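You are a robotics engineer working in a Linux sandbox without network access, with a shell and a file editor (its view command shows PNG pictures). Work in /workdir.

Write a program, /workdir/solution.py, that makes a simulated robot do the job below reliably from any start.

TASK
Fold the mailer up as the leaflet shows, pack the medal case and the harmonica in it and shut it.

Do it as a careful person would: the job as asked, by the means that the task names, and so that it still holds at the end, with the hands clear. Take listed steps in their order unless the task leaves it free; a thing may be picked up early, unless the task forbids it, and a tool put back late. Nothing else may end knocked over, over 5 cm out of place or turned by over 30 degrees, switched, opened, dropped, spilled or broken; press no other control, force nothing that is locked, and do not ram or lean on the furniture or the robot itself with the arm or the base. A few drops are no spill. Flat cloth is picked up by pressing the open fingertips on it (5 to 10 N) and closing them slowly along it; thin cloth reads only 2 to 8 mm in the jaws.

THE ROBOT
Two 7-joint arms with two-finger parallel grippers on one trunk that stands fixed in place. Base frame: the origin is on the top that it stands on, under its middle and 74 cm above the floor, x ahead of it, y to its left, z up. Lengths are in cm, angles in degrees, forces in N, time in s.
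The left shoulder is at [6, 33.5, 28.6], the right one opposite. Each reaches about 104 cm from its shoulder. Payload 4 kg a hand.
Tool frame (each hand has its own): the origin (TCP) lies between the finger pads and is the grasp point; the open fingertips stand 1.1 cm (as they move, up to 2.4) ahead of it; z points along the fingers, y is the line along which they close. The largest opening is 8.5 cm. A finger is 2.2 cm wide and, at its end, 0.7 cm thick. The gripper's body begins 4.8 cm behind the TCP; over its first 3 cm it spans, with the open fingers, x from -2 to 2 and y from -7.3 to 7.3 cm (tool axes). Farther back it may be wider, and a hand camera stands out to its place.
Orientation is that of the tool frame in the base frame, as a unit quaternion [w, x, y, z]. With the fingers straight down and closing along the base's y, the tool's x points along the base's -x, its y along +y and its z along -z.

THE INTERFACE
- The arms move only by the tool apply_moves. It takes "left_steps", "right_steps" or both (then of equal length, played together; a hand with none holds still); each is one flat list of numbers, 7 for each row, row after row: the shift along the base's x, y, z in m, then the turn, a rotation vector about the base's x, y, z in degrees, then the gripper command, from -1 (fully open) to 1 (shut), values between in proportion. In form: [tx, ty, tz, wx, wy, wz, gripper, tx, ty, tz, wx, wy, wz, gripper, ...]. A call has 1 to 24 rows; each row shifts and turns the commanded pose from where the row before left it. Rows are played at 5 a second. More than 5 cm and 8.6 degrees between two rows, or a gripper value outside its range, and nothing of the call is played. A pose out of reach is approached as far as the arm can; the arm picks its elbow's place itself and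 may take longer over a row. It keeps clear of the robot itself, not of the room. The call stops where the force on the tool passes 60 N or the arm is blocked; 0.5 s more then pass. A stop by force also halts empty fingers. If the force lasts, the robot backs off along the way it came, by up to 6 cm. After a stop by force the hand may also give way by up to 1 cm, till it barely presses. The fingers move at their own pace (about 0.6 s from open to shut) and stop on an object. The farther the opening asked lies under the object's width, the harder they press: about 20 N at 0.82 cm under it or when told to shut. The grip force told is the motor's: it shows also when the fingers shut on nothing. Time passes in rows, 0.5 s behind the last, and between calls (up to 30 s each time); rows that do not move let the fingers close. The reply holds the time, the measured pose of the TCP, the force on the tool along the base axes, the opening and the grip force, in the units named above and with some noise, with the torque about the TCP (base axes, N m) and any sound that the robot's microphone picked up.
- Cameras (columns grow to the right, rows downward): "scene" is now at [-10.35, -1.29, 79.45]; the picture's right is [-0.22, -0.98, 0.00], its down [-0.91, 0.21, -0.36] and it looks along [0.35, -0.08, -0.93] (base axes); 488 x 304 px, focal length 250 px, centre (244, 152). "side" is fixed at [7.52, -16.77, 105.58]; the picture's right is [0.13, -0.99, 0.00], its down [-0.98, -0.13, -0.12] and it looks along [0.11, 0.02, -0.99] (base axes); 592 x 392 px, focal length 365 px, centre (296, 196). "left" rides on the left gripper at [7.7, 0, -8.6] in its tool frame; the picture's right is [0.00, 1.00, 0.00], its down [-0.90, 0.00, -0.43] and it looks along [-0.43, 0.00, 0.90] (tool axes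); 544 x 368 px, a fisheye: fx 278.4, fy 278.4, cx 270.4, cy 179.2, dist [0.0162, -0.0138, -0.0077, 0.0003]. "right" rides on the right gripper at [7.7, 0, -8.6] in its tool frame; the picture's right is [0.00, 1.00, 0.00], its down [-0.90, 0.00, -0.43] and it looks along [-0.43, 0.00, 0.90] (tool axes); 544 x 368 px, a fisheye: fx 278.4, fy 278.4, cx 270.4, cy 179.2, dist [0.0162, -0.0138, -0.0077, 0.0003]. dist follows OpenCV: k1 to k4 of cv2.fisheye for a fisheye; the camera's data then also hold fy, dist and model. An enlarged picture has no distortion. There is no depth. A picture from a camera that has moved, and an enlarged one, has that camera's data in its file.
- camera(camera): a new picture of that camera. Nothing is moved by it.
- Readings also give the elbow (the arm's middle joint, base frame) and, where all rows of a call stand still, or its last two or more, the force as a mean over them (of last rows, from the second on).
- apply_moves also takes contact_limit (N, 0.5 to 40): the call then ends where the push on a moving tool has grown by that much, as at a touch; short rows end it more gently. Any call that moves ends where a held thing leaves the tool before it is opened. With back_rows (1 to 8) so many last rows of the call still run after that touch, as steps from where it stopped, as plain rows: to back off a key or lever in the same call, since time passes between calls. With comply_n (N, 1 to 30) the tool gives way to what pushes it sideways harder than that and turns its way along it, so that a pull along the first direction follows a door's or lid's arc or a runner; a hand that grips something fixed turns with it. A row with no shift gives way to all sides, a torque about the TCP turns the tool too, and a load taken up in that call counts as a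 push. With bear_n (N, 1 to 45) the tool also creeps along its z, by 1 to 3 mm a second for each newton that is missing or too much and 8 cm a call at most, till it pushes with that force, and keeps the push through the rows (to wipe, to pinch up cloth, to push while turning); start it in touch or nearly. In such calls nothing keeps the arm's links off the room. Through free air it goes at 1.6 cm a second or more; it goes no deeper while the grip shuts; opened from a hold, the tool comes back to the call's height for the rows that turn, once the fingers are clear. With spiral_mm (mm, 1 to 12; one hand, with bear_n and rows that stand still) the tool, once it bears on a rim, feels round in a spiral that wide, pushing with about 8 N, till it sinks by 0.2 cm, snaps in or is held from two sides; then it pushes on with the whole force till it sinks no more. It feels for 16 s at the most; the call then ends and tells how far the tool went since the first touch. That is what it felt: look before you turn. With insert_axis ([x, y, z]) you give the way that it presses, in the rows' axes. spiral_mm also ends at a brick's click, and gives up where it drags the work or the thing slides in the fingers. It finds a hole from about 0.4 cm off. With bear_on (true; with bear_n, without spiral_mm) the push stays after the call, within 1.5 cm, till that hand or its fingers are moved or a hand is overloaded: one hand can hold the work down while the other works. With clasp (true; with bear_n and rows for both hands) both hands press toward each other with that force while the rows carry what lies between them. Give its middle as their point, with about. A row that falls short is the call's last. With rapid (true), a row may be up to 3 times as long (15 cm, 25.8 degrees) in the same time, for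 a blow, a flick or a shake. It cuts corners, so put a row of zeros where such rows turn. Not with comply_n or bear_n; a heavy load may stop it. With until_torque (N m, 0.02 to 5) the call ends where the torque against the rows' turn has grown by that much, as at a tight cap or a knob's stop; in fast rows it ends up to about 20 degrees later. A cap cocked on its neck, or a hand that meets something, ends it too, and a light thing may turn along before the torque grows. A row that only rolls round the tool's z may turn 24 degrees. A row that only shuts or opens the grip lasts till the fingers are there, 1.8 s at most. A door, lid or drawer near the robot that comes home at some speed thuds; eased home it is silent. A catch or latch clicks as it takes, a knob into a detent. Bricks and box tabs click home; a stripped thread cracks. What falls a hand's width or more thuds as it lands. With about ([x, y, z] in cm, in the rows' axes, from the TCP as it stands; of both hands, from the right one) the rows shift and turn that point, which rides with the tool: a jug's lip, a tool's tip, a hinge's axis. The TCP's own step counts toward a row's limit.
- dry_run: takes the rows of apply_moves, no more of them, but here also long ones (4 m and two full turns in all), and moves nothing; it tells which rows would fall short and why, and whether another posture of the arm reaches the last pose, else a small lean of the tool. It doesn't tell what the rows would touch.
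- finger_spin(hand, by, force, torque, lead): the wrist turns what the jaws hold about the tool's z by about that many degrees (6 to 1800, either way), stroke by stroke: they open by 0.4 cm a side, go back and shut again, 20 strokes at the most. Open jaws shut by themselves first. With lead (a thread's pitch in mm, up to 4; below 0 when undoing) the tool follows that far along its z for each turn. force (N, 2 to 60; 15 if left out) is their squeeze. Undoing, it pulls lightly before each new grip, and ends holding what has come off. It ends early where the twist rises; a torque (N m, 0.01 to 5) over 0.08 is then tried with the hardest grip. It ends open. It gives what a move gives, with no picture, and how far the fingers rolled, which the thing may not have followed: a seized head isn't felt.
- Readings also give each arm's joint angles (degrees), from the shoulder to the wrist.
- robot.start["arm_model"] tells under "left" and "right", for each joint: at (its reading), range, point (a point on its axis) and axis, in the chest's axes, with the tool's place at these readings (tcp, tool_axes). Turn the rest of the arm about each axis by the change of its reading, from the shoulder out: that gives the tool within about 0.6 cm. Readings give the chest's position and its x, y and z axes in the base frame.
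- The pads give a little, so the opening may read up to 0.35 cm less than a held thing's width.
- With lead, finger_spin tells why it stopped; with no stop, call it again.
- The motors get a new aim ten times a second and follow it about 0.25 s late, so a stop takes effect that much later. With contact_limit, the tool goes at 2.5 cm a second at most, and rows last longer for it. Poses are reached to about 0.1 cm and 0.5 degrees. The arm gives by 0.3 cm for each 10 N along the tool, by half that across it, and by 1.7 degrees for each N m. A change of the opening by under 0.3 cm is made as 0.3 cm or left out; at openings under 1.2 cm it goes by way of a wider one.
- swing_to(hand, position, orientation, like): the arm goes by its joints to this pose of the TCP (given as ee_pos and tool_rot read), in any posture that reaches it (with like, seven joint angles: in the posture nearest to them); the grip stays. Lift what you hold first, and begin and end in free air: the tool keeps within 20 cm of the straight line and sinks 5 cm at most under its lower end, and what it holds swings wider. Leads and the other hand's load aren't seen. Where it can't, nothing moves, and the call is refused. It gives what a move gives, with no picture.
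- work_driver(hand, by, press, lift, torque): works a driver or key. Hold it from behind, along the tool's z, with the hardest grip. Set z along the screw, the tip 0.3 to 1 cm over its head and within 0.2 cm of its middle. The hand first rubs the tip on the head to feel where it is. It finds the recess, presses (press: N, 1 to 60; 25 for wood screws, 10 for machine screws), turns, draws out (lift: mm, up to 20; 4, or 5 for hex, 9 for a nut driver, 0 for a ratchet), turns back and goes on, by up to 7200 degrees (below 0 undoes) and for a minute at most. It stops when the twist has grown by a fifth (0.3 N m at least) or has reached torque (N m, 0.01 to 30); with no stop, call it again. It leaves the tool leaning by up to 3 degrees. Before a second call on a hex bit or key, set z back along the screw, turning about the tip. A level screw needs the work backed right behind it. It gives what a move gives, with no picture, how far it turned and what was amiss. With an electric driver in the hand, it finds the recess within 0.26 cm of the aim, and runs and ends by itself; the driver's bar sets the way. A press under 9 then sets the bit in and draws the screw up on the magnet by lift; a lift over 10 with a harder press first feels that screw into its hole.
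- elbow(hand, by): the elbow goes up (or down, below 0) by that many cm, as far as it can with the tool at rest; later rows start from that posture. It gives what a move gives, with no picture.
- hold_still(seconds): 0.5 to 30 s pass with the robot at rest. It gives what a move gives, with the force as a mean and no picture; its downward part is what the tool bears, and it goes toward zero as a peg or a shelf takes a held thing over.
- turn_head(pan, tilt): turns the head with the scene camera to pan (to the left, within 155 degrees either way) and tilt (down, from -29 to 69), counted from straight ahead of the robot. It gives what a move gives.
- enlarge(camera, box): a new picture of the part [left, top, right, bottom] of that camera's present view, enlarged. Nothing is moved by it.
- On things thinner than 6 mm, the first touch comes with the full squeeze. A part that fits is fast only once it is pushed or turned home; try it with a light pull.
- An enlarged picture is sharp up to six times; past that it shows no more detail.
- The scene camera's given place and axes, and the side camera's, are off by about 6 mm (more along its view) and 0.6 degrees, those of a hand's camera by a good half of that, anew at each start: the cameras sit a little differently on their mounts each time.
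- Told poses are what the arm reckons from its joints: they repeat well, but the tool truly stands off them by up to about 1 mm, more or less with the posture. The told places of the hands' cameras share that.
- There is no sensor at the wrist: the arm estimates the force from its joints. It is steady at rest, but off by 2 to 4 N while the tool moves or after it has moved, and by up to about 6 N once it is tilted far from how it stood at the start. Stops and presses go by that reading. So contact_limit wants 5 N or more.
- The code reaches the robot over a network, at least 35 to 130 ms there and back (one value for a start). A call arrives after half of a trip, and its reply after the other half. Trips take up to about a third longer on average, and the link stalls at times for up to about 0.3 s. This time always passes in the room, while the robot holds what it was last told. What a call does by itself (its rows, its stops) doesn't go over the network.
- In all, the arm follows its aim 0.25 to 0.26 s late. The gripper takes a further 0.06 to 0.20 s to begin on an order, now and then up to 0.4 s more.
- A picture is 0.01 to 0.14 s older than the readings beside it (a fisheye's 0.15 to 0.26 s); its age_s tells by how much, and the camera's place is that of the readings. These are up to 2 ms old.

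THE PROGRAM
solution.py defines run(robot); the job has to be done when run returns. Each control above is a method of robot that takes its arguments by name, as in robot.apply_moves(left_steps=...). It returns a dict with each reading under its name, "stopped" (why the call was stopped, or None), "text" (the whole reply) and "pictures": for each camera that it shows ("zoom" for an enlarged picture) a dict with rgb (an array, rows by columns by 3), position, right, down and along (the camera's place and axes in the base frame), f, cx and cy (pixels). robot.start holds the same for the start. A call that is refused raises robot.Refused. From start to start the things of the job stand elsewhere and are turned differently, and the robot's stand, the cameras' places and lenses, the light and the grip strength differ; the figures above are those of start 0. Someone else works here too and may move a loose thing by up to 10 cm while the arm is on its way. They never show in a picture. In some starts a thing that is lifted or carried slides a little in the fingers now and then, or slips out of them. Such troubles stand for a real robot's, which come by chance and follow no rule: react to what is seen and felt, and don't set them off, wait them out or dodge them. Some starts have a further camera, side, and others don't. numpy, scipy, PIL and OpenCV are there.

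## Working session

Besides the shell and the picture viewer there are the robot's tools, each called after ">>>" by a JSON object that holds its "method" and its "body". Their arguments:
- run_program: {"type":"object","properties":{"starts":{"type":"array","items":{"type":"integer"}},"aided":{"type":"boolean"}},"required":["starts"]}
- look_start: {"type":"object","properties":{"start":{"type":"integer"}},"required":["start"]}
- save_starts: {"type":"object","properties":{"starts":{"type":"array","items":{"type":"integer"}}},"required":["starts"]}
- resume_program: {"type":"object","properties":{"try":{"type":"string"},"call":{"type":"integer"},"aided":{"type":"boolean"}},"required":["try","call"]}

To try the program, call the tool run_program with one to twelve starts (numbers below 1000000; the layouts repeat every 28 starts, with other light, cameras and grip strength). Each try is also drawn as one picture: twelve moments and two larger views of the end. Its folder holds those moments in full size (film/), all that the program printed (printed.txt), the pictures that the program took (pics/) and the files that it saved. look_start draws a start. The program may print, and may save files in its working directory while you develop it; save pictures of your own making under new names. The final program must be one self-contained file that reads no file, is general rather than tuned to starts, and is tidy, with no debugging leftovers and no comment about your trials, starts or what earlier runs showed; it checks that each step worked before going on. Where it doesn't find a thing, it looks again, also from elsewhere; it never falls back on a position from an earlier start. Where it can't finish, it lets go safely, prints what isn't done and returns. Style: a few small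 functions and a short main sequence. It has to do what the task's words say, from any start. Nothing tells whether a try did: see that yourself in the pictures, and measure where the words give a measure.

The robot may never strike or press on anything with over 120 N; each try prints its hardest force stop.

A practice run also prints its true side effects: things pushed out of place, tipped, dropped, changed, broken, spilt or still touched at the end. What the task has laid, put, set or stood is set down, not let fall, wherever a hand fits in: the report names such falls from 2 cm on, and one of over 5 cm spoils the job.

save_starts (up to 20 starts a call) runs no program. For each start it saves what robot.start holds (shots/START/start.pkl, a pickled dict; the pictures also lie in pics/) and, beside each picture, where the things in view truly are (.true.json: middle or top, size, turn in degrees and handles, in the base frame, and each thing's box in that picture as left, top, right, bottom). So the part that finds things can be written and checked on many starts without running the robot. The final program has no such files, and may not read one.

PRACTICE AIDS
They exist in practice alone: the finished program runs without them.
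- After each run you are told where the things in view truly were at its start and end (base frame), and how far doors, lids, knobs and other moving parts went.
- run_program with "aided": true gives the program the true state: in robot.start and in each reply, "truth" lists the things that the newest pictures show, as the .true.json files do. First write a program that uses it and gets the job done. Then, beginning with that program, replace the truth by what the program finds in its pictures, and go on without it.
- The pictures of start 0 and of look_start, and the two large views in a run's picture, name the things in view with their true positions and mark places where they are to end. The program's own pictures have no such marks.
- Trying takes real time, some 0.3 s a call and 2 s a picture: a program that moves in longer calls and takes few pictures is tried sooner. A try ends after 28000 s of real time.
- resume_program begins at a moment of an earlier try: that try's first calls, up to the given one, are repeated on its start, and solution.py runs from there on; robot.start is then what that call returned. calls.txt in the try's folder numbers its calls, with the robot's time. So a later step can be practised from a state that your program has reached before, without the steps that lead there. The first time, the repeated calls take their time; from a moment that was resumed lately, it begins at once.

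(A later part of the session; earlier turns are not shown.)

```bash
cd /workdir && ls && ls dev && wc -l dev/*.py && cat dev/mk && cat dev/core.py
```

```text
dev
dev_old1
dev_old2
pics
runs
shots
solution.py
start0
v
cam.py
chk
core.py
data.py
e1.py
e10.py
e11.py
e2.py
e3.py
e4.py
e5.py
e6.py
e7.py
e8.py
e9.py
eye.py
eye0.py
geo.py
h.py
ip.py
it.py
items.py
kin.py
lg
lid.py
ls
main.py
mk
model.py
mont
ortho.py
pk.py
r.py
see.py
steps.py
sv.py
t.py
vt.py
x.py
xlib.py
xp.py
y.py
z.py
    11 dev/cam.py
   302 dev/core.py
     9 dev/data.py
    20 dev/e1.py
    45 dev/e10.py
    19 dev/e11.py
    20 dev/e2.py
    32 dev/e3.py
    47 dev/e4.py
    31 dev/e5.py
    18 dev/e6.py
    41 dev/e7.py
    20 dev/e8.py
    36 dev/e9.py
   128 dev/eye.py
    25 dev/eye0.py
    48 dev/geo.py
    47 dev/h.py
    20 dev/ip.py
    11 dev/it.py
   125 dev/items.py
    28 dev/kin.py
    78 dev/lid.py
   159 dev/main.py
    53 dev/model.py
    17 dev/ortho.py
    21 dev/pk.py
    72 dev/r.py
   191 dev/see.py
   252 dev/steps.py
    15 dev/sv.py
    21 dev/t.py
    27 dev/vt.py
    12 dev/x.py
    92 dev/xlib.py
     1 dev/xp.py
    17 dev/y.py
    11 dev/z.py
  2122 total
#!/bin/sh
cd /workdir/dev; f=""; for a in "$@"; do f="$f $a.py"; done; cat core.py h.py $f > /workdir/solution.py
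import itertools

import cv2
import numpy as np
from scipy import ndimage
from scipy.spatial.distance import cdist
from scipy.spatial.transform import Rotation

SIDE = {"left": 1, "right": -1}
OTHER = {"left": "right", "right": "left"}
UP = np.array([0.0, 0.0, 1.0])
OPEN, OVER_LID = 8.5, 26
ASIDE_POSTURE = [-73, 8, 5, 99, 0, 73, 98]
HALF_U, WALL, LID, LONG, CARD = 5.65, 6.27, 10.96, 22.9, 0.3
SIZE = {"medal case": (8.8, 5.2, 1.9), "harmonica": (10.2, 2.7, 1.9)}


class Trouble(Exception):
    pass


def tries(failure, count=3):
    """For a loop that breaks off once its step has worked."""
    yield from range(count)
    raise Trouble(failure)


def vec(*a):
    return np.array(a, float)


def turned_by(*degrees):
    return cv2.Rodrigues(np.radians(vec(*degrees)))[0]


def spin(deg):
    return turned_by(0, 0, deg)


def polar(r, deg):
    return r * np.cos(np.radians(deg)), r * np.sin(np.radians(deg))


def wrap(deg):
    return (deg + 180) % 360 - 180


def azimuth(way):
    return np.degrees(np.arctan2(way[1], way[0]))


def aim(camera, lean_x=0.0, lean_y=0.0):
    """Fingers down, the camera toward that azimuth, the wrist leaning toward x and y."""
    return turned_by(-lean_y, lean_x, 0) @ spin(camera) * (1, -1, -1)


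def tips_ahead(gap):
    return 2.4 - 5.715 * (1 - np.sqrt(1 - ((max(gap, 0) / 2 - 0.62) / 5.715) ** 2))


def shoulder(hand):
    return vec(6, 33.5 * SIDE[hand], 28.6)


def bearing(hand, tip):
    return azimuth(tip - shoulder(hand))


def roll(hand, pose):
    """The camera's azimuth, counted from straight away from the shoulder; the wrist's range ends near 180."""
    tip, rot, _ = pose
    return wrap(azimuth((rot[0, 0] - rot[1, 1], rot[1, 0] + rot[0, 1])) - bearing(hand, tip))


def stretch(hand, tip, rot):
    return np.linalg.norm(tip - 33.0 * rot[:, 2] - shoulder(hand))


def easy(hand, tip, rot):
    """Whether the elbow need neither fold too tightly nor pass over the shoulder."""
    return stretch(hand, tip, rot) > 26.5 and stretch(hand, tip - 42 * UP, rot) > 37


def unfolded(hand, pose, yaw=0.0, least=0):
    """The pose, tipped toward that azimuth just so far that the arm takes it easily."""
    tip, rot, gap = pose
    axis = np.cross(spin(yaw)[:, 0], rot[:, 2])
    for deg in range(least, 40):
        tipped = turned_by(*deg * axis / np.linalg.norm(axis)) @ rot
        if easy(hand, tip, tipped):
            break
    return tip + UP * 1.1 * abs(tipped[2, 0]), tipped, gap


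def raised(pose, by):
    return pose[0] + by * UP, *pose[1:]


class Frame:
    """A place on the table; side -1 mirrors it, so that one path serves both hands."""

    def __init__(self, x, y, yaw, side=1):
        self.x, self.y, self.yaw, self.side = float(x), float(y), float(yaw), side

    def of(self, hand):
        return Frame(self.x, self.y, self.yaw, SIDE[hand])

    def at(self, u, v, z=0.0):
        return vec(self.x, self.y, 0) + spin(self.yaw) @ vec(u, v * self.side, z)

    def beyond(self, u, v, turn=0.0):
        return Frame(*self.at(u, v)[:2], wrap(self.yaw + turn * self.side), self.side)

    def pose(self, u, v, z, camera, lean_u=0.0, lean_v=0.0, gap=0.0):
        return self.at(u, v, z), spin(self.yaw) @ aim(camera * self.side, lean_u, lean_v * self.side), gap

    def near(self, other, cm, deg=180):
        return np.hypot(self.x - other.x, self.y - other.y) < cm and abs(wrap(self.yaw - other.yaw)) <= deg


def aside(hand, camera=-20):
    return Frame(0, 0, 0).of(hand).pose(14, 68, 22, camera)


def chain(a, b, radius, count=9):
    """Balls in a row, each as its middle and its radius."""
    return [(*middle, radius) for middle in np.linspace(a, b, count)]


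def trunk_balls():
    balls = chain((0, 0, 0), (0, 0, 11), 5.2) + chain((-4, 0, 12), (-4, 0, 60), 3.5, 16)
    for hand in SIDE:
        balls += chain(shoulder(hand) * (1, 1, 0), shoulder(hand), 4.8) + [(*shoulder(hand), 8.5)]
    return balls


def hand_balls(pose, laden=False):
    """Balls that cover the hand and what it carries; the first is the wrist."""
    tip, rot, gap = pose
    pairs = [(0, gap / 2 + 0.3, 2.2, 1.2), (0, gap / 2 + 1.5, 5, 1.8), (0, 5.2, 8.7, 2.1), (5, 2.5, 19, 2.4)]
    singles = [(0, 0, 33, 4.6), (0, 0, 25, 4.6), (0, 0, 17, 4.3), (0, 0, 10, 3.8), (7.5, 0, 12.4, 2.6), (-3.2, 0, 12.4, 2.6)]
    balls = np.array(singles + pairs + [(x, -y, back, r) for x, y, back, r in pairs] + chain((-4, 0, 0.5), (4, 0, 0.5), 1.9, 3 * laden))
    return np.column_stack([tip + balls[:, :3] * (1, 1, -1) @ rot.T, balls[:, 3]])


def clearance(hand, pose, obstacles, laden=False):
    """How far the hand and the forearm stay from the table and from these balls."""
    balls = hand_balls(pose, laden)
    wrist = balls[0, :3] + 15 * UP
    balls = np.vstack([balls, chain(wrist, 0.4 * wrist + 0.6 * (shoulder(hand) + 15 * UP), 5, 4)])
    gaps = cdist(balls[:, :3], obstacles[:, :3]) - balls[:, 3:] - obstacles[:, 3]
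    return min(gaps.min(), (balls[:, 2] - balls[:, 3])[balls[:, 3] > 2].min())


def corner(hand, pose):
    """The pose as seven numbers that can be blended: place, roll, lean toward x and y, and opening."""
    back = -pose[1][:, 2]
    lean = polar(np.degrees(np.arccos(min(back[2], 1))), azimuth(back))
    return vec(*pose[0], roll(hand, pose), *lean, pose[2])


def way_through(hand, *corners):
    """Short steps through free air, each tipped away from the shoulder where it must be."""
    poses = []
    for a, b in zip(corners, corners[1:]):
        count = int(max(np.linalg.norm((b - a)[:3]) / 4, np.linalg.norm((b - a)[3:6]) / 7.5)) + 1
        poses += [(c[:3], aim(bearing(hand, c[:3]) + c[3], c[4], c[5]), c[6]) for c in np.linspace(a, b, count + 1)[1:]]
    return [p if easy(hand, *p[:2]) else unfolded(hand, p, bearing(hand, p[0])) for p in poses]


def route(hand, start, goal, height, slant, bend):
    """Legs that lead up to that height (along the fingers, with slant), round the arm's base and the post, and down."""
    first, last = (corner(hand, (tip + max(height - tip[2], 0) * (-rot[:, 2] if slant else UP), rot, gap)) for tip, rot, gap in (start, goal))
    low, high = sorted((float(first[1]), float(last[1])))
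    bends = [(bend[0], bend[1] * SIDE[hand])] * (low < 36 * SIDE[hand] < high) + [(min(bend[0], 23), 0)] * (low < -8 and high > 8)
    bends = sorted(bends, key=lambda place: abs(place[1] - first[1])) or [(first + last)[:2] / 2]
    rolls = np.linspace(first[3], last[3], len(bends) + 2)[1:]
    middles = [vec(*place, height if len(bends) > 1 else min(first[2], last[2]), turn, 0, 0, last[6]) for place, turn in zip(bends, rolls)]
    legs = [way_through(hand, corner(hand, start), first, middles[0])] + [way_through(hand, a, b) for a, b in zip(middles, middles[1:])]
    return legs + [way_through(hand, middles[-1], last, corner(hand, goal))[:-1] + [goal]]


class Arms:
    """Moves the hands along lists of poses: (middle of the fingertips, orientation, opening)."""

    def __init__(self, robot):
        self.robot, self.now = robot, robot.start
        self.gap = {h: robot.start[h + "_finger_gap"] for h in SIDE}
        self.sent, self.heard = {}, ""
        self.scenery, self.room = [], 30

    def call(self, name, **args):
        reply = getattr(self.robot, name)(**args)
        if "left_ee_pos" in reply:
            self.now = reply
        self.heard += reply["text"]
        return reply

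    def tcp(self, hand):
        w, x, y, z = self.now[hand + "_tool_rot"]
        return vec(*self.now[hand + "_ee_pos"]), Rotation.from_quat([x, y, z, w]).as_matrix()

    def pose(self, hand, shift=(0, 0, 0), gap=None):
        place, rot = self.tcp(hand)
        gap = self.gap[hand] if gap is None else gap
        return place + tips_ahead(gap) * rot[:, 2] + shift, rot, gap

    def opening(self, hand):
        return self.now[hand + "_finger_gap"]

    def laden(self, hand):
        return self.opening(hand) > max(1.8, self.gap[hand] + 0.6)

    def balls(self, hand):
        own, elbow = hand_balls(self.pose(hand, gap=self.opening(hand))), self.now[hand + "_elbow"]
        return [*own, *chain(own[0, :3], elbow, 5), *chain(elbow, shoulder(hand), 6)]

    def obstacles(self, hand):
        return np.array(trunk_balls() + self.balls(OTHER[hand]) + self.scenery)

    def rows(self, paths, step, turn, go_on):
        last = {h: self.sent[h] if go_on and h in self.sent else self.tcp(h) for h in paths}
        gaps, rows = dict(self.gap), {h: [] for h in paths}
        for poses in zip(*paths.values()):
            legs = {}
            for hand, (tip, rot, gap) in zip(paths, poses):
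                place = tip - tips_ahead(gap) * rot[:, 2]
                legs[hand] = (place - last[hand][0], Rotation.from_matrix(rot @ last[hand][1].T).as_rotvec(degrees=True), gap)
                last[hand] = place, rot
            n = int(max(max(np.linalg.norm(d) / step, np.linalg.norm(w) / turn) for d, w, _ in legs.values())) + 1
            for hand, (d, w, gap) in legs.items():
                grips = np.clip(1 - 2 * np.linspace(gaps[hand], gap, n + 1)[1:] / OPEN, -1, 1)
                rows[hand] += [[*d / n / 100, *w / n, g] for g in grips]
                gaps[hand] = gap
        return rows, last

    def move(self, paths, step=3.5, turn=8.0, go_on=False, **options):
        """True if the whole way was gone. With go_on it starts from the last aim, not from where the hand was pushed."""
        rows, last = self.rows(paths, step, turn, go_on)
        self.sent = {}
        for first in range(0, len(next(iter(rows.values()))), 24):
            part = {h: r[first:first + 24] for h, r in rows.items()}
            reply = self.call("apply_moves", **{h + "_steps": np.ravel(r).tolist() for h, r in part.items()}, **options)
            self.gap.update({h: OPEN * (1 - r[-1][6]) / 2 for h, r in part.items()})
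            if reply["stopped"] or "out of reach" in reply["text"]:
                return False
        if "bear_n" not in options:
            self.sent = last
        return True

    def go(self, hand, *poses, **options):
        return self.move({hand: poses}, **options)

    def insist(self, hand, *poses, go_on=True, **options):
        """Go on where card that slides between the pads is taken for a lost thing."""
        for _ in range(5):
            done = self.go(hand, *poses, go_on=go_on, **options)
            if "left the tool" not in str(self.now["stopped"]):
                break
        return done

    def wait(self, seconds):
        self.call("hold_still", seconds=seconds)

    def press(self, hand, force):
        self.go(hand, *[self.pose(hand)] * 6, bear_n=force, bear_on=True)

    def glide(self, hand, *poses):
        way = way_through(hand, *[corner(hand, p) for p in (self.pose(hand), *poses)])
        return self.go(hand, *way[:-1], poses[-1], step=4.8, turn=8.5)

    def reach(self, hand, pose, height):
        """Go to the pose by the least crowded of the routes that cross at that height or higher."""
        obstacles, laden, best = self.obstacles(hand), self.laden(hand), (np.inf, None)
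        bends = (min(24, self.room - 3) if laden else 24, 38), (29, 38), (25, 25)
        for rank, (higher, slant, bend) in enumerate(itertools.product((0, 6, 13), (False, True), bends)):
            if rank / 10 < best[0]:
                legs = route(hand, self.pose(hand), pose, height + higher, slant, bend)
                cost = rank / 10 + sum(max(0, 2 - clearance(hand, p, obstacles, laden)) ** 2 for leg in legs for p in leg)
                best = min(best, (cost, legs), key=lambda choice: choice[0])
        for leg in best[1]:
            if not self.go(hand, *leg, step=4.8, turn=8.5):
                return False
            if leg is not best[1][-1]:
                self.call("elbow", hand=hand, by=40)
        return True

    def swing_aside(self, hand):
        tip, rot, _ = raised(aside(hand), 6)
        x, y, z, w = Rotation.from_matrix(rot).as_quat()
        self.call("swing_to", hand=hand, position=tip.tolist(), orientation=[w, x, y, z], like=ASIDE_POSTURE)
        self.sent = {}

    def lift(self, hand, by=1.5):
        self.insist(hand, self.pose(hand, by * UP), go_on=False)

    def rest(self, hand, height=12):
        self.reach(hand, (*aside(hand)[:2], self.gap[hand]), height)

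    def hold(self, hand, pose, height, force=30):
        self.reach(hand, raised(pose, 0.5), height)
        self.press(hand, force)
```

```bash
cd /workdir && cat dev/model.py dev/see.py
```

```text
def mirrored(half):
    return [*half, *[(u, -v) for u, v in half[::-1]]]


def blank():
    """Each panel's parent, crease (a point on it and the way that the panel lies from it) and outline, all laid flat."""
    panels = {
        "floor": (None, (0, 0), (1, 0), mirrored([(-5.65, 9.33), (5.65, 9.33)])),
        "front": ("floor", (-5.65, 0), (-1, 0), mirrored([(-5.65, 9), (-11.92, 9)])),
        "back": ("floor", (5.65, 0), (1, 0), mirrored([(5.65, 9), (11.93, 9)])),
        "lid": ("back", (11.93, 0), (1, 0), mirrored([(11.93, 8.3), (22.89, 8.3)])),
        "tuck": ("lid", (22.89, 0), (1, 0), mirrored([(22.89, 7.7), (26.8, 7.5), (27.95, 6.95), (28.5, 5.7)])),
    }
    ear = [(6, 9), (6, 14.1), (10.2, 14.1), (11.6, 11.7), (11.6, 9)]
    sides = {
        "front ear": ("front", 9, [(-u, v) for u, v in ear]),
        "back ear": ("back", 9, ear),
        "outer": ("floor", 9.33, [(-5.65, 9.33), (-5.65, 15.63), (5.65, 15.63), (5.65, 9.33)]),
        "top": ("outer", 15.63, [(-5.5, 15.63), (-5.5, 16.31), (5.5, 16.31), (5.5, 15.63)]),
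        "inner": ("top", 16.31, [(-5.35, 16.31), (-4.95, 22.3), (4.95, 22.3), (5.35, 16.31)]),
        "wing": ("lid", 8.2, [(12, 8.2), (12.7, 10.1), (14.2, 11.8), (16.8, 13.45), (20.2, 13.45), (22.1, 8.2)]),
    }
    for side, sign in SIDE.items():
        for name, (parent, crease, outline) in sides.items():
            parent = parent if parent in panels else f"{side} {parent}"
            panels[f"{side} {name}"] = parent, (0, sign * crease), (0, sign), [(u, sign * v) for u, v in outline]
    return panels


PANELS = blank()
RIMS = {"front": [1], **{f"{side} {end} ear": [2, 3] for side in SIDE for end in ("front", "back")}}


def folded(box, angles):
    """The corners and the normal of every panel in the base frame, with the creases at these angles."""
    placed, panels = {None: (spin(box.yaw), box.at(0, 0, CARD / 2))}, {}
    for name, (parent, point, way, outline) in PANELS.items():
        turn = turned_by(*angles.get(name, 0) * vec(way[1], -way[0], 0))
        rot, place = placed[parent]
        rot, place = placed[name] = rot @ turn, place + rot @ (vec(*point, 0) - turn @ vec(*point, 0))
        panels[name] = np.array(outline) @ rot[:, :2].T + place, rot[:, 2]
    return panels


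def mailer_balls(state):
    """Small balls along the edges of the mailer's panels and across them."""
    balls = []
    for corners, _ in folded(frame_of(state), state).values():
        if corners[:, 2].max() > 1:
            balls += [ball for a, b in itertools.combinations(corners, 2) for ball in chain(a, b, 0.3, int(np.linalg.norm(a - b) / 2.5) + 2)]
    return balls


AXES = "right", "down", "along"


def project(picture, points):
    """The columns and rows of these points in a plain or a fisheye picture."""
    x, y, z = ((points - picture["position"]) @ picture[axis] for axis in AXES)
    aslant = np.hypot(x, y) + 1e-9
    angle = np.minimum(np.arctan2(aslant, z), 1.5)
    if picture.get("model") == "fisheye":
        spread = angle * np.polyval([*picture["dist"][::-1], 1], angle ** 2) / aslant
    else:
        spread = np.tan(angle) / aslant
    columns = picture["cx"] - 0.5 + picture["f"] * spread * x
    rows = picture["cy"] - 0.5 + picture.get("fy", picture["f"]) * spread * y
    return columns.astype(np.float32), rows.astype(np.float32)


def shadow(camera, points):
    """Where the camera sees these points against the table."""
    return camera[:2] + (points[:, :2] - camera[:2]) / np.maximum(1 - points[:, 2:] / camera[2], 0.3)


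def ramp(value, low, high):
    return np.clip((value - low) / (high - low), 0, 1).astype(np.float32)


class Plan:
    """A picture redrawn as it falls on the table's plane, with its colours told against the table's own."""

    def __init__(self, picture, xs, ys, cell):
        self.camera, self.corner, self.cell = picture["position"], vec(xs[0], ys[0]), cell
        self.x, self.y = np.meshgrid(np.arange(*xs, cell), np.arange(*ys, cell), indexing="ij")
        points = np.dstack([self.x, self.y, 0 * self.x])
        rgb = cv2.remap(picture["rgb"], *project(picture, points), cv2.INTER_LINEAR)
        rays = (points - self.camera) / np.linalg.norm(points - self.camera, axis=2, keepdims=True)
        self.seen = rgb.max(axis=2) > 0
        for *middle, radius in picture["robot"]:
            way = middle - self.camera
            if way @ way > (radius + 3.5) ** 2:
                self.seen &= rays @ way < np.sqrt(way @ way - (radius + 0.6) ** 2)
        r, g, b = np.log(rgb + 4.0).transpose(2, 0, 1)
        self.grain = self.blur(abs(g - self.blur(g, 2.5)), 2.5)
        tone, lit = np.dstack([r - g, b - g, g]), self.seen & (g > 4) & (self.x < 36)
        lit[0, 0] = True
        smooth = tone[lit & (self.grain <= np.median(self.grain[lit]))]
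        table = np.percentile(smooth, 15, axis=0, method="lower")
        for _ in range(3):
            table = np.percentile(smooth[abs(smooth[:, 1] - table[1]) < 0.04], 50, axis=0, method="lower")
        self.red, self.blue, self.light = (tone - table).transpose(2, 0, 1)

    def blur(self, values, width):
        return cv2.blur(values * 1.0, [int(width / self.cell) | 1] * 2)

    def tidy(self, values, how, width=1.0):
        return cv2.morphologyEx(values, how, np.ones([int(width / self.cell) | 1] * 2))

    def table(self):
        """The smooth stretches of the table's colour that reach to the robot's foot."""
        plain = self.seen & (self.grain < 0.035) & (np.hypot(self.blur(self.red, 1.5), self.blur(self.blue, 1.5)) < 0.035)
        parts, _ = ndimage.label(self.tidy(plain * 1.0, cv2.MORPH_OPEN, 2))
        return (parts > 0) & np.isin(parts, parts[(abs(self.x - 7) < 11) & (abs(self.y) < 40)])

    def card(self):
        """The votes for blue faces, light or dark, and those for cut edges, which show as thin lines of less blue."""
        blueness = self.blue - self.red
        amount, sure = np.exp(self.light) * (np.exp(self.blue) - np.exp(self.red)), blueness > 0.6
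        share = ramp(amount * self.blur(sure, 1) / (self.blur(amount * sure, 1) + 1e-6), 0.1, 0.9)
        lines = self.tidy(blueness, cv2.MORPH_BLACKHAT)
        faces = self.votes(np.maximum(share, self.blur(sure, 1) > 0.99))
        return np.dstack([faces, self.seen * (2 * ramp(lines, 0.1, 0.5) - 0.2)]).astype(np.float32)

    def item(self, name):
        """The votes for the case's dark red, or for the harmonica's metal and its wooden comb."""
        reddish, warm = ramp(self.red, 0.08, 0.3), ramp(self.blue, -0.03, -0.15)
        if name == "medal case":
            share = reddish * (1 - warm) * ramp(self.red, 0.85, 0.65)
        else:
            metal = np.maximum(ramp(self.blue, 0.03, 0.1), ramp(self.light, -0.9, -1.2)) * ramp(self.blue - self.red, 0.6, 0.4) * (1 - reddish)
            share = np.maximum(self.tidy(metal, cv2.MORPH_OPEN), reddish * warm * ramp(self.light, -0.2, -0.4))
        return self.votes(self.tidy(share, cv2.MORPH_CLOSE))[..., None]

    def votes(self, share):
        """1 for, -1 against, and next to nothing where the place is hidden."""
        return np.where(self.seen, 2 * share - 1, -0.02).astype(np.float32)

    def paint(self, shapes):
        """A mask of these convex shapes, where the camera sees them."""
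        mask = np.zeros(self.x.shape, np.uint8)
        for corners in shapes:
            sixteenths = np.round(16 * (shadow(self.camera, corners) - self.corner)[:, ::-1] / self.cell).astype(np.int32)
            cv2.fillConvexPoly(mask, cv2.convexHull(sixteenths), 250, cv2.LINE_AA, 4)
        return cv2.erode(mask, None) / np.float32(250)


def frame_of(state):
    return Frame(state["x"], state["y"], wrap(state["yaw"]))


def mailer_mask(plan, state):
    """Where the mailer's blue faces should be seen, and where the cut edges of what stands up."""
    box, faces, rims = frame_of(state), [], []
    for name, (corners, normal) in folded(box, state).items():
        corners = box.at(0, 0) + (corners - box.at(0, 0)) * state["size"]
        half = normal * np.sign(normal @ (plan.camera - corners[0])) * CARD / 2
        faces.append(corners + half)
        if name in RIMS and abs(normal[2]) < 0.7 and state.get(name.split()[0] + " outer", 0) < 45 and state.get("lid", 0) < 45:
            rims += [np.vstack([corners[i:i + 2] + 1.3 * half, corners[i:i + 2] - 1.3 * half]) for i in RIMS[name]]
    return np.dstack([plan.paint(faces), plan.paint(rims)])


def search(plan, votes, mask_of, state, yaws):
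    """The best of all places in the plan at these turns, with its score."""
    best = -np.inf, state
    for yaw in yaws:
        mask = mask_of(plan, {**state, "yaw": yaw})
        left, top, width, height = cv2.boundingRect(mask.any(axis=2).astype(np.uint8))
        room = cv2.copyMakeBorder(votes, *[20] * 4, cv2.BORDER_CONSTANT, value=0)
        _, score, _, (column, row) = cv2.minMaxLoc(cv2.matchTemplate(room, mask[top:top + height, left:left + width], cv2.TM_CCORR))
        if score > best[0]:
            best = score, {**state, "x": state["x"] + (row - 20 - top) * plan.cell, "y": state["y"] + (column - 20 - left) * plan.cell, "yaw": yaw}
    return best


def climb(score, state, steps):
    """Change one value after the other, in ever smaller steps, while the score grows."""
    best = score(state)
    for size in (1, 0.5, 0.25, 0.12, 0.06):
        for _ in range(8):
            before = best
            for name, sign in itertools.product(steps, (1, -1)):
                trial = {**state, name: state[name] + sign * size * steps[name]}
                if (value := score(trial)) > best:
                    best, state = value, trial
            if best == before:
                break
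    return state


def window(camera, state, margin, creases=()):
    """The bounds in x and in y within which the camera sees the mailer, whatever the angles of these creases."""
    states = [state] + [{**state, name: angle} for name in creases for angle in np.linspace(*creases[name], 3)]
    spots = shadow(camera, np.vstack([corners for s in states for corners, _ in folded(frame_of(s), s).values()]))
    return np.column_stack([spots.min(axis=0) - margin, spots.max(axis=0) + margin])


def fit_mailer(picture, state, spread, creases=(), size=False):
    """The mailer's place, and each crease's angle within its range, that explain the picture best; and how well they do."""
    rough = Plan(picture, *window(picture["position"], state, 22), 0.5)
    for turns in np.arange(-spread, spread + 1, 3), (-3, -1.5, 0, 1.5, 3):
        _, state = search(rough, rough.card() * np.float32((1, 0)), mailer_mask, state, np.add(turns, state["yaw"]))
    plan = Plan(picture, *window(picture["position"], state, 4, creases), 0.1)
    votes, steps = plan.card(), {"x": 0.6, "y": 0.6, "yaw": 2, **({"size": 0.01} if size else {})}

    def score(trial):
        return np.vdot(votes, mailer_mask(plan, trial))

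    for _ in range(2):
        state = climb(score, state, steps)
        for name in creases:
            state = max(({**state, name: angle} for angle in np.arange(*creases[name], 3)), key=score)
    state = climb(score, state, {**steps, **dict.fromkeys(creases, 3)})
    mask = mailer_mask(plan, state)[..., 0] * plan.seen
    return state, np.vdot(votes[..., 0], mask) / (mask.sum() + 1)


def item_mask(plan, state):
    """The item's outline counts for it, and a band round it against it."""
    def block(margin):
        length, width, height = SIZE[state["name"]]
        corners = itertools.product((-length / 2 - margin, length / 2 + margin), (-width / 2 - margin, width / 2 + margin), (0.2, height - 0.2))
        return plan.paint([np.array([frame_of(state).at(u, v, z + state["z"]) for u, v, z in corners])])

    inside, band = block(-0.1), block(1.6) - block(-0.1)
    return (inside / (inside.sum() + 1) - band / (band.sum() + 1))[..., None] / 2


def fit_item(picture, name, xs, ys, z=0.0):
    """The best place for the item within these bounds, and a score that is 1 for a plain sight of it."""
    rough, state = Plan(picture, xs, ys, 0.4), {"name": name, "x": np.mean(xs), "y": np.mean(ys), "z": z}
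    _, state = search(rough, rough.item(name), item_mask, state, range(0, 180, 10))
    plan = Plan(picture, state["x"] + vec(-14, 14), state["y"] + vec(-14, 14), 0.12)
    votes = plan.item(name)

    def score(trial):
        return np.vdot(votes, item_mask(plan, trial))

    state = climb(score, state, {"x": 1, "y": 1, "yaw": 8})
    mask = item_mask(plan, state)
    return frame_of(state), 2 * min(np.vdot(votes, mask.clip(0, 1)), np.vdot(votes, mask.clip(-1, 0)))
```

```bash
cd /workdir && cat dev/eye.py dev/items.py
```

```text
def hiding(arms):
    """Balls over all of the robot that can stand in a camera's way."""
    bases = [ball for hand in SIDE for ball in chain(shoulder(hand) * (1, 1, 0), shoulder(hand), 4.7)]
    return arms.balls("left") + arms.balls("right") + bases + chain((0, 0, 0), (0, 0, 11), 4.7) + chain((2.5, 0, 15), (-13, 0, 62), 3.1)


def camera_error(picture, seen, box):
    """How far the camera stands off its told place (in its own axes) and is turned, if the mailer seen so lies at box."""
    turn = wrap(box.yaw - seen["yaw"])
    place = box.at(0, 0) + spin(turn) @ (picture["position"] - frame_of(seen).at(0, 0)) / seen["size"]
    return vec(*[(place - picture["position"]) @ picture[axis] for axis in AXES], turn)


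class Eye:
    """Keeps what the cameras have shown of the table, the mailer and the two items."""

    def __init__(self, arms):
        self.arms, self.errors, self.places, self.stands = arms, {}, {}, []
        self.mailer = {"x": 15.0, "y": 0.0, "yaw": 0.0, "size": 1.0}

    def picture(self, camera, bounds=None):
        """A new picture, enlarged on these bounds if any, with the camera's error taken out as far as it is known."""
        if camera in SIDE:
            self.arms.wait(0.5)
        if bounds is None:
            picture = self.arms.call("camera", camera=camera)["pictures"][camera]
        else:
            spots = np.column_stack(project(self.wide, np.array(list(itertools.product(*bounds, [0])))))
            box = np.clip([spots.min(axis=0), spots.max(axis=0)], 0, self.wide["rgb"].shape[1::-1]).astype(int)
            picture = self.arms.call("enlarge", camera=camera, box=box.ravel().tolist())["pictures"]["zoom"]
        *offset, turn = self.errors.get(camera, (0, 0, 0, 0))
        place = picture["position"] + sum(by * picture[axis] for by, axis in zip(offset, AXES))
        return {**picture, **{axis: spin(turn) @ picture[axis] for axis in AXES}, "position": place, "robot": hiding(self.arms)}

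    def look_round(self):
        """Pictures by the head, and by each hand both ways from beside its arm's base."""
        pictures = [self.picture("scene")]
        for camera, hand in itertools.product((160, -20), SIDE):
            self.arms.glide(hand, aside(hand, camera))
            pictures.append(self.picture(hand))
        return pictures

    def survey(self):
        self.arms.call("turn_head", pan=0, tilt=69)
        pictures = self.look_round()
        self.wide = pictures[0]
        self.mailer, _ = fit_mailer(self.wide, self.mailer, 180)
        plans = [Plan(picture, (-40, 70), (-80, 80), 0.5) for picture in pictures]
        self.map, table = plans[0], np.any([plan.table() for plan in plans], axis=0)
        self.bare = ndimage.distance_transform_edt(table) * self.map.cell
        free = table | (mailer_mask(self.map, self.mailer)[..., 0] > 0.5) | ~np.any([plan.seen for plan in plans], axis=0)
        self.arms.room = self.free_room(free, table, 1)
        self.free_room(free, table, -1)
        for name in SIZE:
            self.find(name, pictures)
        return self.box()

    def free_room(self, free, table, way):
        """How far the table is free ahead (1) or behind (-1). Where it goes on beyond that, things stand on it."""
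        lane, ahead = abs(self.map.y[0] + 12) < 28, way * (self.map.x - 8)
        blocked = ndimage.binary_opening(~free, np.ones((int(14 / self.map.cell), 1))) & (ahead > 0)
        room = np.median(np.where(blocked, ahead, ahead.max()).min(axis=0)[lane]) + 1
        if (table & (ahead > room + 5)).sum() * self.map.cell ** 2 > 50:
            self.stands += [ball for z in range(2, 27, 3) for ball in chain((8 + way * (room + 1), -70, z), (8 + way * (room + 1), 50, z), 1, 41)]
        return 8 + way * room

    def is_bare(self, place, radius):
        return self.bare[tuple(((place.at(0, 0)[:2] - self.map.corner) / self.map.cell).astype(int))] > radius

    def expect(self, state):
        self.mailer.update(state)
        self.arms.scenery = self.stands + mailer_balls(self.mailer)

    def box(self, guess=None, creases=None, camera="scene"):
        """Look at the mailer, and measure the walls that stand and these creases, each within its range."""
        self.mailer.update({"x": guess.x, "y": guess.y, "yaw": guess.yaw} if guess else {})
        creases = {**{name: self.mailer[name] + vec(-9, 10) for name in ("front", "back") if self.mailer.get(name, 0) > 25}, **(creases or {})}
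        for attempt in tries("the mailer is not seen", 5):
            before, close = frame_of(self.mailer), camera == "scene" and attempt != 2
            picture = self.picture(camera, window(self.wide["position"], self.mailer, 4, creases) if close else None)
            state, match = fit_mailer(picture, self.mailer, 180 if attempt == 2 else 30, creases)
            if match > 0.45:
                self.expect(state)
                if frame_of(state).near(before, 2.5, 6):
                    return frame_of(state)

    def angle(self, crease, low=-15, high=120):
        self.box(creases={crease: (low, high)})
        return self.mailer[crease]

    def calibrate(self):
        """Each hand looks at the flat blank from two opposite rolls, whose errors cancel; that sets all cameras right."""
        for _ in tries("the mailer does not lie still"):
            before, views = self.box(), []
            for hand in SIDE:
                tip = vec(max(before.x, 20), np.clip(before.y, -10, 10), 18)
                for turn in (90 * SIDE[hand], -90 * SIDE[hand]):
                    self.arms.reach(hand, (tip, aim(bearing(hand, tip) + turn), 0), 18)
                    views.append((hand, self.picture(hand)))
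                self.arms.rest(hand, 18)
            views.append(("scene", self.picture("scene", window(self.wide["position"], self.mailer, 4))))
            fits = [fit_mailer(picture, self.mailer, 6, size=True)[0] for _, picture in views]
            if frame_of(fits[-1]).near(before, 0.6, 1.5):
                break
        middles = [p["position"] + (frame_of(s).at(0, 0) - p["position"]) / s["size"] for (_, p), s in zip(views[:-1], fits)]
        box = Frame(*np.mean(middles, axis=0)[:2], before.yaw + np.mean([wrap(s["yaw"] - before.yaw) for s in fits]))
        for camera in ("scene", *SIDE):
            self.errors[camera] = np.mean([camera_error(p, s, box) for (name, p), s in zip(views, fits) if name == camera], axis=0)
        return self.box(box)

    def find(self, name, pictures=None):
        """Search the whole table for the item, and once more with new pictures if it is not seen."""
        for _ in tries(f"the {name} is not seen", 2):
            place, match = max((fit_item(p, name, (-12, 44), (-76, 76)) for p in pictures or self.look_round()), key=lambda fit: fit[1])
            if match > 0.28:
                self.places[name] = place
                return place
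            pictures = None

    def sees(self, name, camera, place, reach=16, z=0.0):
        """Whether that camera shows the item about that place; if so, its place is noted."""
        bounds = place.x + vec(-reach, reach), place.y + vec(-reach, reach)
        found, match = fit_item(self.picture(camera, bounds if camera == "scene" else None), name, *bounds, z)
        if match > 0.15:
            self.places[name] = found
        return match > 0.15


GRIP_HEIGHT = {"medal case": 0.3, "harmonica": 0.6}
PACKING_GRIPS = {"medal case": [(0, lean) for lean in (12, 16, 8, 20)], "harmonica": [(0, lean) for lean in range(-12, 29, 4)]}
ANY_GRIP = [(skew, lean) for skew in (0, -12, 12, -24, 24) for lean in range(-48, 37, 4)]
SQUEEZE = -1.3


def grip_pose(item, place, lean, spare=3.0, lift=0.0):
    """Across the item, with the camera toward the place's u and the hand leaning that way."""
    return place.pose(0, 0, GRIP_HEIGHT[item] + abs(polar(1.1, lean)[1]) + lift, 0, lean, gap=SIZE[item][1] + spare)


def room_for(hand, pose, obstacles):
    """The hand's clearance there and a little higher; below 0 if the arm cannot take the pose."""
    if not easy(hand, *pose[:2]) or stretch(hand, *raised(pose, 15)[:2]) > 69 or abs(roll(hand, pose)) > 150:
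        return -1
    return min(clearance(hand, raised(pose, by), obstacles) for by in (0, 4))


def grips(item, place, ways, obstacles, least=0.7):
    """Hand, place turned the way that its camera is to look, and lean, of all grips that fit; the best first."""
    merits = {}
    for hand, turn, (skew, lean) in itertools.product(SIDE, (0, 180), ways):
        turned = place.beyond(0, 0, turn + skew)
        room = room_for(hand, grip_pose(item, turned, lean), obstacles[hand])
        if room > least:
            merits[hand, turned, lean] = min(room, 3) - abs(lean) / 40 - abs(skew) / 12 - abs(place.y - 33 * SIDE[hand]) / 200
    return sorted(merits, key=merits.get, reverse=True)


def pick_up(arms, eye, item, hand, place, lean):
    """Whether the item has been lifted; it may lie elsewhere by now, or be missed."""
    before = eye.places[item]
    if not arms.reach(hand, grip_pose(item, place, lean, lift=4), 9) or not eye.sees(item, hand, before):
        return False
    found = eye.places[item]
    turn = wrap(2 * (found.yaw - before.yaw)) / 2
    place = Frame(found.x, found.y, place.yaw + turn)
    if not found.near(before, 3.5) or abs(turn) > 20 or room_for(hand, grip_pose(item, place, lean), arms.obstacles(hand)) < 0:
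        return False
    arms.go(hand, *[grip_pose(item, place, lean, lift=z) for z in (4, 2.5)], step=2)
    if arms.go(hand, grip_pose(item, place, lean), step=0.5, contact_limit=12):
        arms.go(hand, *[grip_pose(item, place, lean, SQUEEZE)] * 4, step=0.3, go_on=True)
    arms.go(hand, arms.pose(hand, 3 * UP), step=1)
    return arms.laden(hand)


def bring(arms, hand, pose, height):
    """Whether the item is still in the hand when that has got to the pose."""
    for _ in tries("the hand cannot get there with its load"):
        arrived = arms.reach(hand, pose, height)
        arms.wait(0.5)
        if arrived or not arms.laden(hand):
            return arms.laden(hand)


def set_down(arms, hand, item, place, lean, height=0.0, spare=1.6):
    arms.go(hand, grip_pose(item, place, lean, SQUEEZE, height + 2), step=1)
    arms.go(hand, grip_pose(item, place, lean, SQUEEZE, height - 0.1), step=0.3, contact_limit=7)
    arms.go(hand, *[arms.pose(hand, gap=SIZE[item][1] + spare)] * 4)


def in_the_way(place, turned, margin=0):
    """Whether the blank will sweep over the place; it needs more room where it has to be turned round."""
    ends = place.at(-4.5, 0), place.at(4.5, 0)
    return any(-35 - margin < y < 32 + margin or turned and y > 0 and np.hypot(x - 22, y) < 39 + margin for x, y, _ in ends)


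def parking_plan(eye, item, turned, obstacles):
    """A grip, and a bare spot out of the way where that grip can leave the item so that it is easy to pack later."""
    place, other = eye.places[item], next(eye.places[name] for name in SIZE if name != item)
    spots = [Frame(x, y, 0) for x in range(4, 29, 2) for y in range(-66, 67, 2)]
    spots = [p.beyond(0, 0, yaw) for p in spots if eye.is_bare(p, 6.5) and not p.near(other, 14) for yaw in range(0, 360, 30)]
    spots.sort(key=lambda p: np.hypot(p.x - 24, p.y) + abs(p.y - place.y) / 2)
    for hand, way, lean in grips(item, place, ANY_GRIP, obstacles):
        for spot in (p for p in spots if not in_the_way(p, turned, 2)):
            if room_for(hand, grip_pose(item, spot, lean), obstacles[hand]) > 1.5 and grips(item, spot, PACKING_GRIPS[item], obstacles, 2)[2:]:
                return (hand, way, lean), spot
    raise Trouble(f"there is no way to put the {item} aside")


def packing_grip(arms, eye, item, turned=False):
    """Put the item aside, if need be, till it lies out of the way and fit to be packed; the grip for that."""
    for _ in tries(f"the {item} is not put aside", 6):
        obstacles = {hand: arms.obstacles(hand) for hand in SIDE}
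        fitting = grips(item, eye.places[item], PACKING_GRIPS[item], obstacles)
        if fitting and not in_the_way(eye.places[item], turned):
            return fitting[0]
        (hand, way, lean), spot = parking_plan(eye, item, turned, obstacles)
        if pick_up(arms, eye, item, hand, way, lean) and bring(arms, hand, grip_pose(item, spot, lean, SQUEEZE, 3), 4):
            set_down(arms, hand, item, spot, lean)
            arms.go(hand, grip_pose(item, spot, lean, lift=4), step=1)
            eye.places[item] = spot
        seen = eye.sees(item, hand, eye.places[item])
        arms.rest(hand, 9)
        if not seen:
            eye.find(item)


def packed_place(item, hand, box, lean):
    """Place, lean, height and spare opening: the case on the floor, and the harmonica across it, as no hand fits beside it."""
    if item == "medal case":
        return box.beyond(0.3, 0, 180), 12, CARD, 1.6
    return box.beyond(-1.9, 0, -90 * SIDE[hand]), lean, CARD + SIZE["medal case"][2], 0.9


def put_in(arms, eye, item):
    for _ in tries(f"the {item} is not packed", 5):
        hand, way, lean = packing_grip(arms, eye, item)
        box = eye.box()
        place, tilt, height, spare = packed_place(item, hand, box, lean)
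        front, above = by_the_front(box, grip_pose(item, place, tilt, SQUEEZE), 0)
        if pick_up(arms, eye, item, hand, way, lean) and bring(arms, hand, front, 9):
            arms.go(hand, above, step=2.5)
            arms.snap('above'); eye.sees(item, hand, place, 9, 7.3)
            set_down(arms, hand, item, place, tilt, height, spare)
            arms.snap('set down')
            leave(arms, hand, box, 0)
        else:
            arms.rest(hand, 9)
        if not eye.sees(item, "scene", eye.box(), 12, height):
            eye.find(item)
        if eye.places[item].near(box, 6):
            return
```

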